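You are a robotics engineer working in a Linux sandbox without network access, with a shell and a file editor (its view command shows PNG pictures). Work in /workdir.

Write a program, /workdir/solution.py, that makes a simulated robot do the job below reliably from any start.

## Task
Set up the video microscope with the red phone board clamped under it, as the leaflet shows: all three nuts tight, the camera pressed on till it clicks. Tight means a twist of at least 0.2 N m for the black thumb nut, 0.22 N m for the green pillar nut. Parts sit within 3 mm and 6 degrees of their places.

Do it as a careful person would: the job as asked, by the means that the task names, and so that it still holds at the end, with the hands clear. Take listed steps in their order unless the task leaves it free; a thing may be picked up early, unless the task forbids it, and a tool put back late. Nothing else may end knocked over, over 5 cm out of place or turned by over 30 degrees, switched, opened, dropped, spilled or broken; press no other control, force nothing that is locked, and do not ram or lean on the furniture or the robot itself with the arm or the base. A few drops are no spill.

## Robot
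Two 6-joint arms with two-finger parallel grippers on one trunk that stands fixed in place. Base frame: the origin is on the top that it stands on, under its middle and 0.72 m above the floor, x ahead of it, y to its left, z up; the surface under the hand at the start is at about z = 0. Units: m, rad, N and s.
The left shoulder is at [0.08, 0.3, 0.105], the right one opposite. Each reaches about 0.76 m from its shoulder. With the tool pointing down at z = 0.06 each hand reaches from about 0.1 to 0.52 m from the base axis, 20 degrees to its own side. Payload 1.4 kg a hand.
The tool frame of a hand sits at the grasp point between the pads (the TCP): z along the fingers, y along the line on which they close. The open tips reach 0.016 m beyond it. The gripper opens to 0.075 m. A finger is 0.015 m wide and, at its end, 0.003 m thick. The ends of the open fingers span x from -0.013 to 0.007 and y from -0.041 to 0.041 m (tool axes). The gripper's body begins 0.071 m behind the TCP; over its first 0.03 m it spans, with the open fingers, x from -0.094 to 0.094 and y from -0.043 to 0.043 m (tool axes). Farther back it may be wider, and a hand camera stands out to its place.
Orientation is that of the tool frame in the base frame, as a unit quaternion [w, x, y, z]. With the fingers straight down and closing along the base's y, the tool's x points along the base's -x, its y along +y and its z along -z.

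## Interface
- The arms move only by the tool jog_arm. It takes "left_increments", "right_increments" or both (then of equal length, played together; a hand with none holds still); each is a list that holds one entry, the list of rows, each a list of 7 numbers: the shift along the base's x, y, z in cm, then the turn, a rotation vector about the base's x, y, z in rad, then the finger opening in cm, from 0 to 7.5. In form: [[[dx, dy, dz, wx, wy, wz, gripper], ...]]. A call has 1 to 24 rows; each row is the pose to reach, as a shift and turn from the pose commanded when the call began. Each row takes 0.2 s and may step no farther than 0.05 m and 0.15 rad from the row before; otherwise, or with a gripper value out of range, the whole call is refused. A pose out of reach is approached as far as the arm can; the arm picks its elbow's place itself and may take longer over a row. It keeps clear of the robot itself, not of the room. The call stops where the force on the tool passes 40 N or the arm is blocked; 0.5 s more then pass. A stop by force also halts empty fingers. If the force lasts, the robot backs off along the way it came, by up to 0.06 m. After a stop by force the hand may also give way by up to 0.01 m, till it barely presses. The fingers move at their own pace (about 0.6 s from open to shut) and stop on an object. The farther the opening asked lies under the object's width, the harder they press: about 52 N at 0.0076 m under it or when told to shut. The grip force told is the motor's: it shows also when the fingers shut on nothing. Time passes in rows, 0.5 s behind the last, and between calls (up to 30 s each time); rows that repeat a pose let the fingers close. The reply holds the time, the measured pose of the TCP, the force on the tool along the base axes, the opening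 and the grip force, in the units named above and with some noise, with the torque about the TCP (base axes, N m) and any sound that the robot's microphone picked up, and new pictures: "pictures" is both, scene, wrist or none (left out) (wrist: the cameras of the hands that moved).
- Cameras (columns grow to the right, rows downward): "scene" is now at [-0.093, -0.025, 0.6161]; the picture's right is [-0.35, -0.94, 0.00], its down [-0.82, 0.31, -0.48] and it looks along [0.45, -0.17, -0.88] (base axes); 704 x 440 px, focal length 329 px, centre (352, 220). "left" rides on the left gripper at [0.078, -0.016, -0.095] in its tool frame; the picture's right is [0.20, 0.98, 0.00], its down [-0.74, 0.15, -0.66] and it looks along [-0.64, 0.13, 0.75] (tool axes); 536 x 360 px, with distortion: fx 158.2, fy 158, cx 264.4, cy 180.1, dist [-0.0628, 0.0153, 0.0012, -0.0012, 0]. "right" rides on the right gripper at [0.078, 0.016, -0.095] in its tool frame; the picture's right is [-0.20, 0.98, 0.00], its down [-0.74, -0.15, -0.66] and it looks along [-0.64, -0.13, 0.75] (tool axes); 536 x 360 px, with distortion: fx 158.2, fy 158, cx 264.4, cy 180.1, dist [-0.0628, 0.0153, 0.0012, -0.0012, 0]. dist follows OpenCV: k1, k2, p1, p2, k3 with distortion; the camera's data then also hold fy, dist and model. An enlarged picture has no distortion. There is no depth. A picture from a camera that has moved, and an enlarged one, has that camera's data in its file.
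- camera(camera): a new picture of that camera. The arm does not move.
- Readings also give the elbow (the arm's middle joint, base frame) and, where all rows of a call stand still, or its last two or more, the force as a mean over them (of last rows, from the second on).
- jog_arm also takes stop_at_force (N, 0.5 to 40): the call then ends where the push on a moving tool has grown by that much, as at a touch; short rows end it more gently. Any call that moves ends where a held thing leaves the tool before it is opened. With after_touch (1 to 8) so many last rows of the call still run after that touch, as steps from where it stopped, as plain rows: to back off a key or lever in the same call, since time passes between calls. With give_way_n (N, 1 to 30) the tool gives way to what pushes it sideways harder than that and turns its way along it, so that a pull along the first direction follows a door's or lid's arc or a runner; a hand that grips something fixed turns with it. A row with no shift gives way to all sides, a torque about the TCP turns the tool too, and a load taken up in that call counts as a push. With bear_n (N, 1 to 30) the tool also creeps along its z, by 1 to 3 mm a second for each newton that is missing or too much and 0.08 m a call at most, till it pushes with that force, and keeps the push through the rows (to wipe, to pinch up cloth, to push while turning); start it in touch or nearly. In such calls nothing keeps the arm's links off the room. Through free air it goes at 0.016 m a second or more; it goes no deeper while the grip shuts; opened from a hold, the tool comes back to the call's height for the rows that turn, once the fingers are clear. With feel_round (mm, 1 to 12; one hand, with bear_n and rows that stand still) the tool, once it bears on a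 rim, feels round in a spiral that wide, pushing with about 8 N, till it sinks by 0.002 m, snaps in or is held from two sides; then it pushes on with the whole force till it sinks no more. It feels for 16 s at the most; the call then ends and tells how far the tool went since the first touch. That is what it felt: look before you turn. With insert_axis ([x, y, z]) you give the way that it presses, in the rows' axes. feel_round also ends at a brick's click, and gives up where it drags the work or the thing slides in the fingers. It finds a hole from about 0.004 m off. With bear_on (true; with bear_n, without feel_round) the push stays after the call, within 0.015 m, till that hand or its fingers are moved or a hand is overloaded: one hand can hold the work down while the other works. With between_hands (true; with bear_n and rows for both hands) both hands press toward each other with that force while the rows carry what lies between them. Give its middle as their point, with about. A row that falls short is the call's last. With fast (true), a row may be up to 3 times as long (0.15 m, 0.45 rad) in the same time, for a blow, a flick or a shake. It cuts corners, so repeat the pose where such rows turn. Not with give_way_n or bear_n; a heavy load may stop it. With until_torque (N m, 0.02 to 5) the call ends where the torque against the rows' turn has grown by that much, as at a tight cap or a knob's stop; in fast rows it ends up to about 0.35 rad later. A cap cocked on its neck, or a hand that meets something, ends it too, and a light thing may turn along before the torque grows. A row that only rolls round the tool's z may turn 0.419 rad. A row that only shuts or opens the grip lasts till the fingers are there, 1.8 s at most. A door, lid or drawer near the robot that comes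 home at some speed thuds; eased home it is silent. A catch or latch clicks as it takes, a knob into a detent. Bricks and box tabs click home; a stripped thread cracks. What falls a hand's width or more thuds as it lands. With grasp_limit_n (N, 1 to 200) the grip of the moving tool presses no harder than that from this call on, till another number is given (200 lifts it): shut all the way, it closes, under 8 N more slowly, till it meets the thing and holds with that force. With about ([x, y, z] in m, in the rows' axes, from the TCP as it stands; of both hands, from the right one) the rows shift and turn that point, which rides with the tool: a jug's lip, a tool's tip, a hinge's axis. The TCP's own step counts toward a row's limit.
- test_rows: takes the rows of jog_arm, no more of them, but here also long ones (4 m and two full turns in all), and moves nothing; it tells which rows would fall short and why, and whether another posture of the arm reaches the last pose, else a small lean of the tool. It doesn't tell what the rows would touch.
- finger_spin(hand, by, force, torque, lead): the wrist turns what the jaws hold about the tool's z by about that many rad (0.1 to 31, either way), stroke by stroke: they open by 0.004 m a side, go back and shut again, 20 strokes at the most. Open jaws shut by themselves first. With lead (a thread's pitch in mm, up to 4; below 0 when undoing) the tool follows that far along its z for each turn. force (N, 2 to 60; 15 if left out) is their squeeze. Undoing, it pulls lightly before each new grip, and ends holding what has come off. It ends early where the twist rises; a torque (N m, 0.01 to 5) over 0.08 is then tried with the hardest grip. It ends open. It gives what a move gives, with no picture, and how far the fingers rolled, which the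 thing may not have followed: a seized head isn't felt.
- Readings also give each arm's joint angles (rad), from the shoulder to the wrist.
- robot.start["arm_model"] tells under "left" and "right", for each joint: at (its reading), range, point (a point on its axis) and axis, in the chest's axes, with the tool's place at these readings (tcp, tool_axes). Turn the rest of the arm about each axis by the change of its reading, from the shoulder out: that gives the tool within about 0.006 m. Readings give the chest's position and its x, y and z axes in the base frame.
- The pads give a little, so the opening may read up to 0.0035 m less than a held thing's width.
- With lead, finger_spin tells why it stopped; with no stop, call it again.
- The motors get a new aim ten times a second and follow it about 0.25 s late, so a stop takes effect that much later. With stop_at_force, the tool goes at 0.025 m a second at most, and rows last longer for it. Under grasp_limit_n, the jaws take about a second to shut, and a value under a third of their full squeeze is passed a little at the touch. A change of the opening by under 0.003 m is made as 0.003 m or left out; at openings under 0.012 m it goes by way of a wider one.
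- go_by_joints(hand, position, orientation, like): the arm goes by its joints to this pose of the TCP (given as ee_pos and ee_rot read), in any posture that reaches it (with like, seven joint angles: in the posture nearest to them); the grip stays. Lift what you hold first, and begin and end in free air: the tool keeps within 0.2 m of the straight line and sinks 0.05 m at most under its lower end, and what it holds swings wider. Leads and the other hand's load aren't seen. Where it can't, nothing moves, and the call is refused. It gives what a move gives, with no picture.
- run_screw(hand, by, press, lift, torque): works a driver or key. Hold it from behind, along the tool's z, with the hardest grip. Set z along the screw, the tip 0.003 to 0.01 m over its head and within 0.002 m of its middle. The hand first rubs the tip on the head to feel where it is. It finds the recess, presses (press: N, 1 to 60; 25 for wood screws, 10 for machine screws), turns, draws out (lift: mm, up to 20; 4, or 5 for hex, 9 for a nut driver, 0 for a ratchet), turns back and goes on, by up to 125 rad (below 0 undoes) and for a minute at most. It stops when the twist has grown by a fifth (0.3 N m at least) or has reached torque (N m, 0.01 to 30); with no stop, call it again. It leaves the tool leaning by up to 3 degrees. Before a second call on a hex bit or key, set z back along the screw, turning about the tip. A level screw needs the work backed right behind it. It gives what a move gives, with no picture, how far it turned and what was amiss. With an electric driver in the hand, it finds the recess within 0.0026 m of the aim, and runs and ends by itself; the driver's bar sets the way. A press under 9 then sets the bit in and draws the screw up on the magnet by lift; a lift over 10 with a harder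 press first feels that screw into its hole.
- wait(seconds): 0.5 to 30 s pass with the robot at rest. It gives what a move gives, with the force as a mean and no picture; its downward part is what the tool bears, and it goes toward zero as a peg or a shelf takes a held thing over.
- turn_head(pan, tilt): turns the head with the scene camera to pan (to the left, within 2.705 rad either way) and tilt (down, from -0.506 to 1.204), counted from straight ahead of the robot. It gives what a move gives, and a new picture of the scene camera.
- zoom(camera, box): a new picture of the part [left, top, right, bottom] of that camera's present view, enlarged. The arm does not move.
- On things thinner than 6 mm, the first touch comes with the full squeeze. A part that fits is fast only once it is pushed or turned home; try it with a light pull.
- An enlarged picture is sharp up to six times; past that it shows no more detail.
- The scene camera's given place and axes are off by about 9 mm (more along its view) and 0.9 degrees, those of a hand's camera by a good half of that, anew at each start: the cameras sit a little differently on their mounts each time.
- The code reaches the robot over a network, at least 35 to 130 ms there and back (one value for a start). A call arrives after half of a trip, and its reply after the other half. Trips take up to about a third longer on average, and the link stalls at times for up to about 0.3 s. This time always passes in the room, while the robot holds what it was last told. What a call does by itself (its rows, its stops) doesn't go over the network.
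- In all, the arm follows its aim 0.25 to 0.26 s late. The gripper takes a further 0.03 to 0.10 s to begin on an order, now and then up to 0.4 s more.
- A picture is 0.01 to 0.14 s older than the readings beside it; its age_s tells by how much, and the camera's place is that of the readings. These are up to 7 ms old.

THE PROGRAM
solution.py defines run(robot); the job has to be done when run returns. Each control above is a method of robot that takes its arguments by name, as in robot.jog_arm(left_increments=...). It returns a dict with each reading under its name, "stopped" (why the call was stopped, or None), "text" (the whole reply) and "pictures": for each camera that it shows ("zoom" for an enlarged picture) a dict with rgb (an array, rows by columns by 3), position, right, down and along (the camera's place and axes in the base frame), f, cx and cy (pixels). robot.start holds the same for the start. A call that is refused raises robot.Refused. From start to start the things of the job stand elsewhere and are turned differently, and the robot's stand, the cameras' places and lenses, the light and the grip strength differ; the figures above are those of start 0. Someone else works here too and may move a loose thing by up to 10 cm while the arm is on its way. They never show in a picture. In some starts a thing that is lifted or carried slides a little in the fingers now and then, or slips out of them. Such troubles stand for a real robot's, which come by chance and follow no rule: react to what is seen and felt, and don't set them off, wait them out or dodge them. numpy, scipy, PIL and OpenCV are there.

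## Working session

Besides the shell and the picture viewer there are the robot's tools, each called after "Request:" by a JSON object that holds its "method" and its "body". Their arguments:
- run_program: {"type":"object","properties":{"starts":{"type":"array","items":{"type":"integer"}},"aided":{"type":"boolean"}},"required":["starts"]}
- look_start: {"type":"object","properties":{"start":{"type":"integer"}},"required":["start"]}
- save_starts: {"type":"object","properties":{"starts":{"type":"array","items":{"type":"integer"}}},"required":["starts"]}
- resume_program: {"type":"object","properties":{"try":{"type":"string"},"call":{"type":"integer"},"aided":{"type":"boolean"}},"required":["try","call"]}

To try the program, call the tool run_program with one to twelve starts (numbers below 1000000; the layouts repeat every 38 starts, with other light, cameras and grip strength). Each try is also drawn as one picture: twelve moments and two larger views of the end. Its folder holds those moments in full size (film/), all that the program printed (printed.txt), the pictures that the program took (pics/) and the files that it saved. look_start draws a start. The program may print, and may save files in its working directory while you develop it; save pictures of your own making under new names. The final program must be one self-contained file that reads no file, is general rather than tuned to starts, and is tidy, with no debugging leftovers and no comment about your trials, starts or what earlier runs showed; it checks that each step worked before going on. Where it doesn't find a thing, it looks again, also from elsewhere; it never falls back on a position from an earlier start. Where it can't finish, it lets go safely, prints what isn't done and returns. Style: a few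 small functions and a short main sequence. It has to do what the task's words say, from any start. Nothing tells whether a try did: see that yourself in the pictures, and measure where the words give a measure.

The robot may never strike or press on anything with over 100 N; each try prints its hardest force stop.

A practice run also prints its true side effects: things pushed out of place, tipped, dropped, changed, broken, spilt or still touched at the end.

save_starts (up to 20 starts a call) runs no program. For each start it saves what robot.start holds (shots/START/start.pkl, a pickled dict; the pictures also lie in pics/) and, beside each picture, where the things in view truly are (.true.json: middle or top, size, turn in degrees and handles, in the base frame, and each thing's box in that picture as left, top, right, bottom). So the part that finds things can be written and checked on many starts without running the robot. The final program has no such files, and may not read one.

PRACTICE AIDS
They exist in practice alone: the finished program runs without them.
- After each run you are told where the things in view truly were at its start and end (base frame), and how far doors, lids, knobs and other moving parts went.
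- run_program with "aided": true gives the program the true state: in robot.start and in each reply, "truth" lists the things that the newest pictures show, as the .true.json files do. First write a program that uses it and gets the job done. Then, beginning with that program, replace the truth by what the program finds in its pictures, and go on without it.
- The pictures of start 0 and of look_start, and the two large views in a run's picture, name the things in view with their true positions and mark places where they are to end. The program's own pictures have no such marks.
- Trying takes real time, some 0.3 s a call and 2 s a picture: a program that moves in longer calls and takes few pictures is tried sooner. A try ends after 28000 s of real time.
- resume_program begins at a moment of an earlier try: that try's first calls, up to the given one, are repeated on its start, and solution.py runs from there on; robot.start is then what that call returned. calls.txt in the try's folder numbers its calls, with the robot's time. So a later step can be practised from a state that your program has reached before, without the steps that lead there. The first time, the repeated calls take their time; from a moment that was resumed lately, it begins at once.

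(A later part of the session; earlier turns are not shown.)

View /tmp/m111.png

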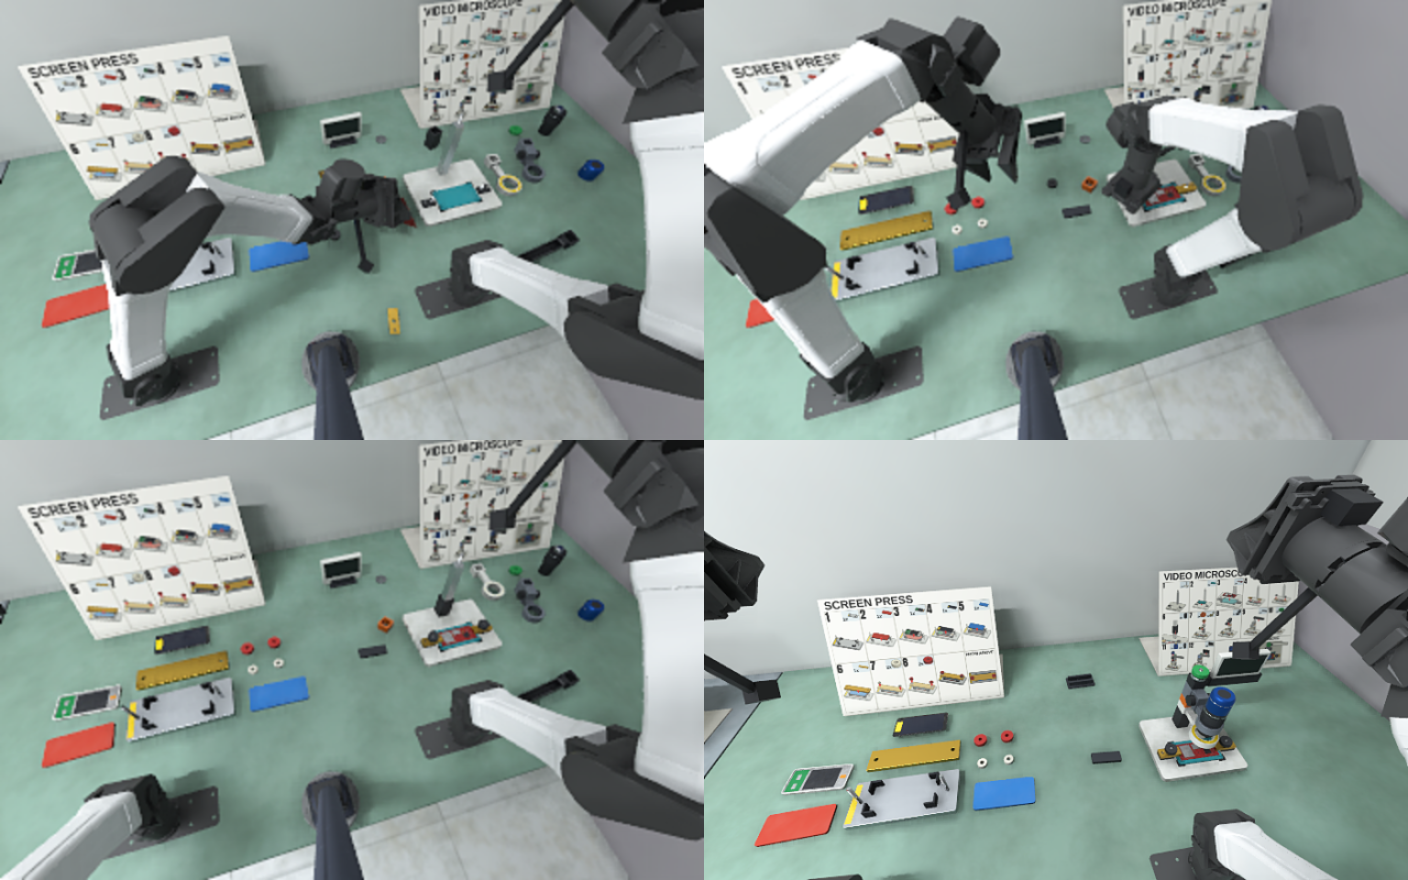

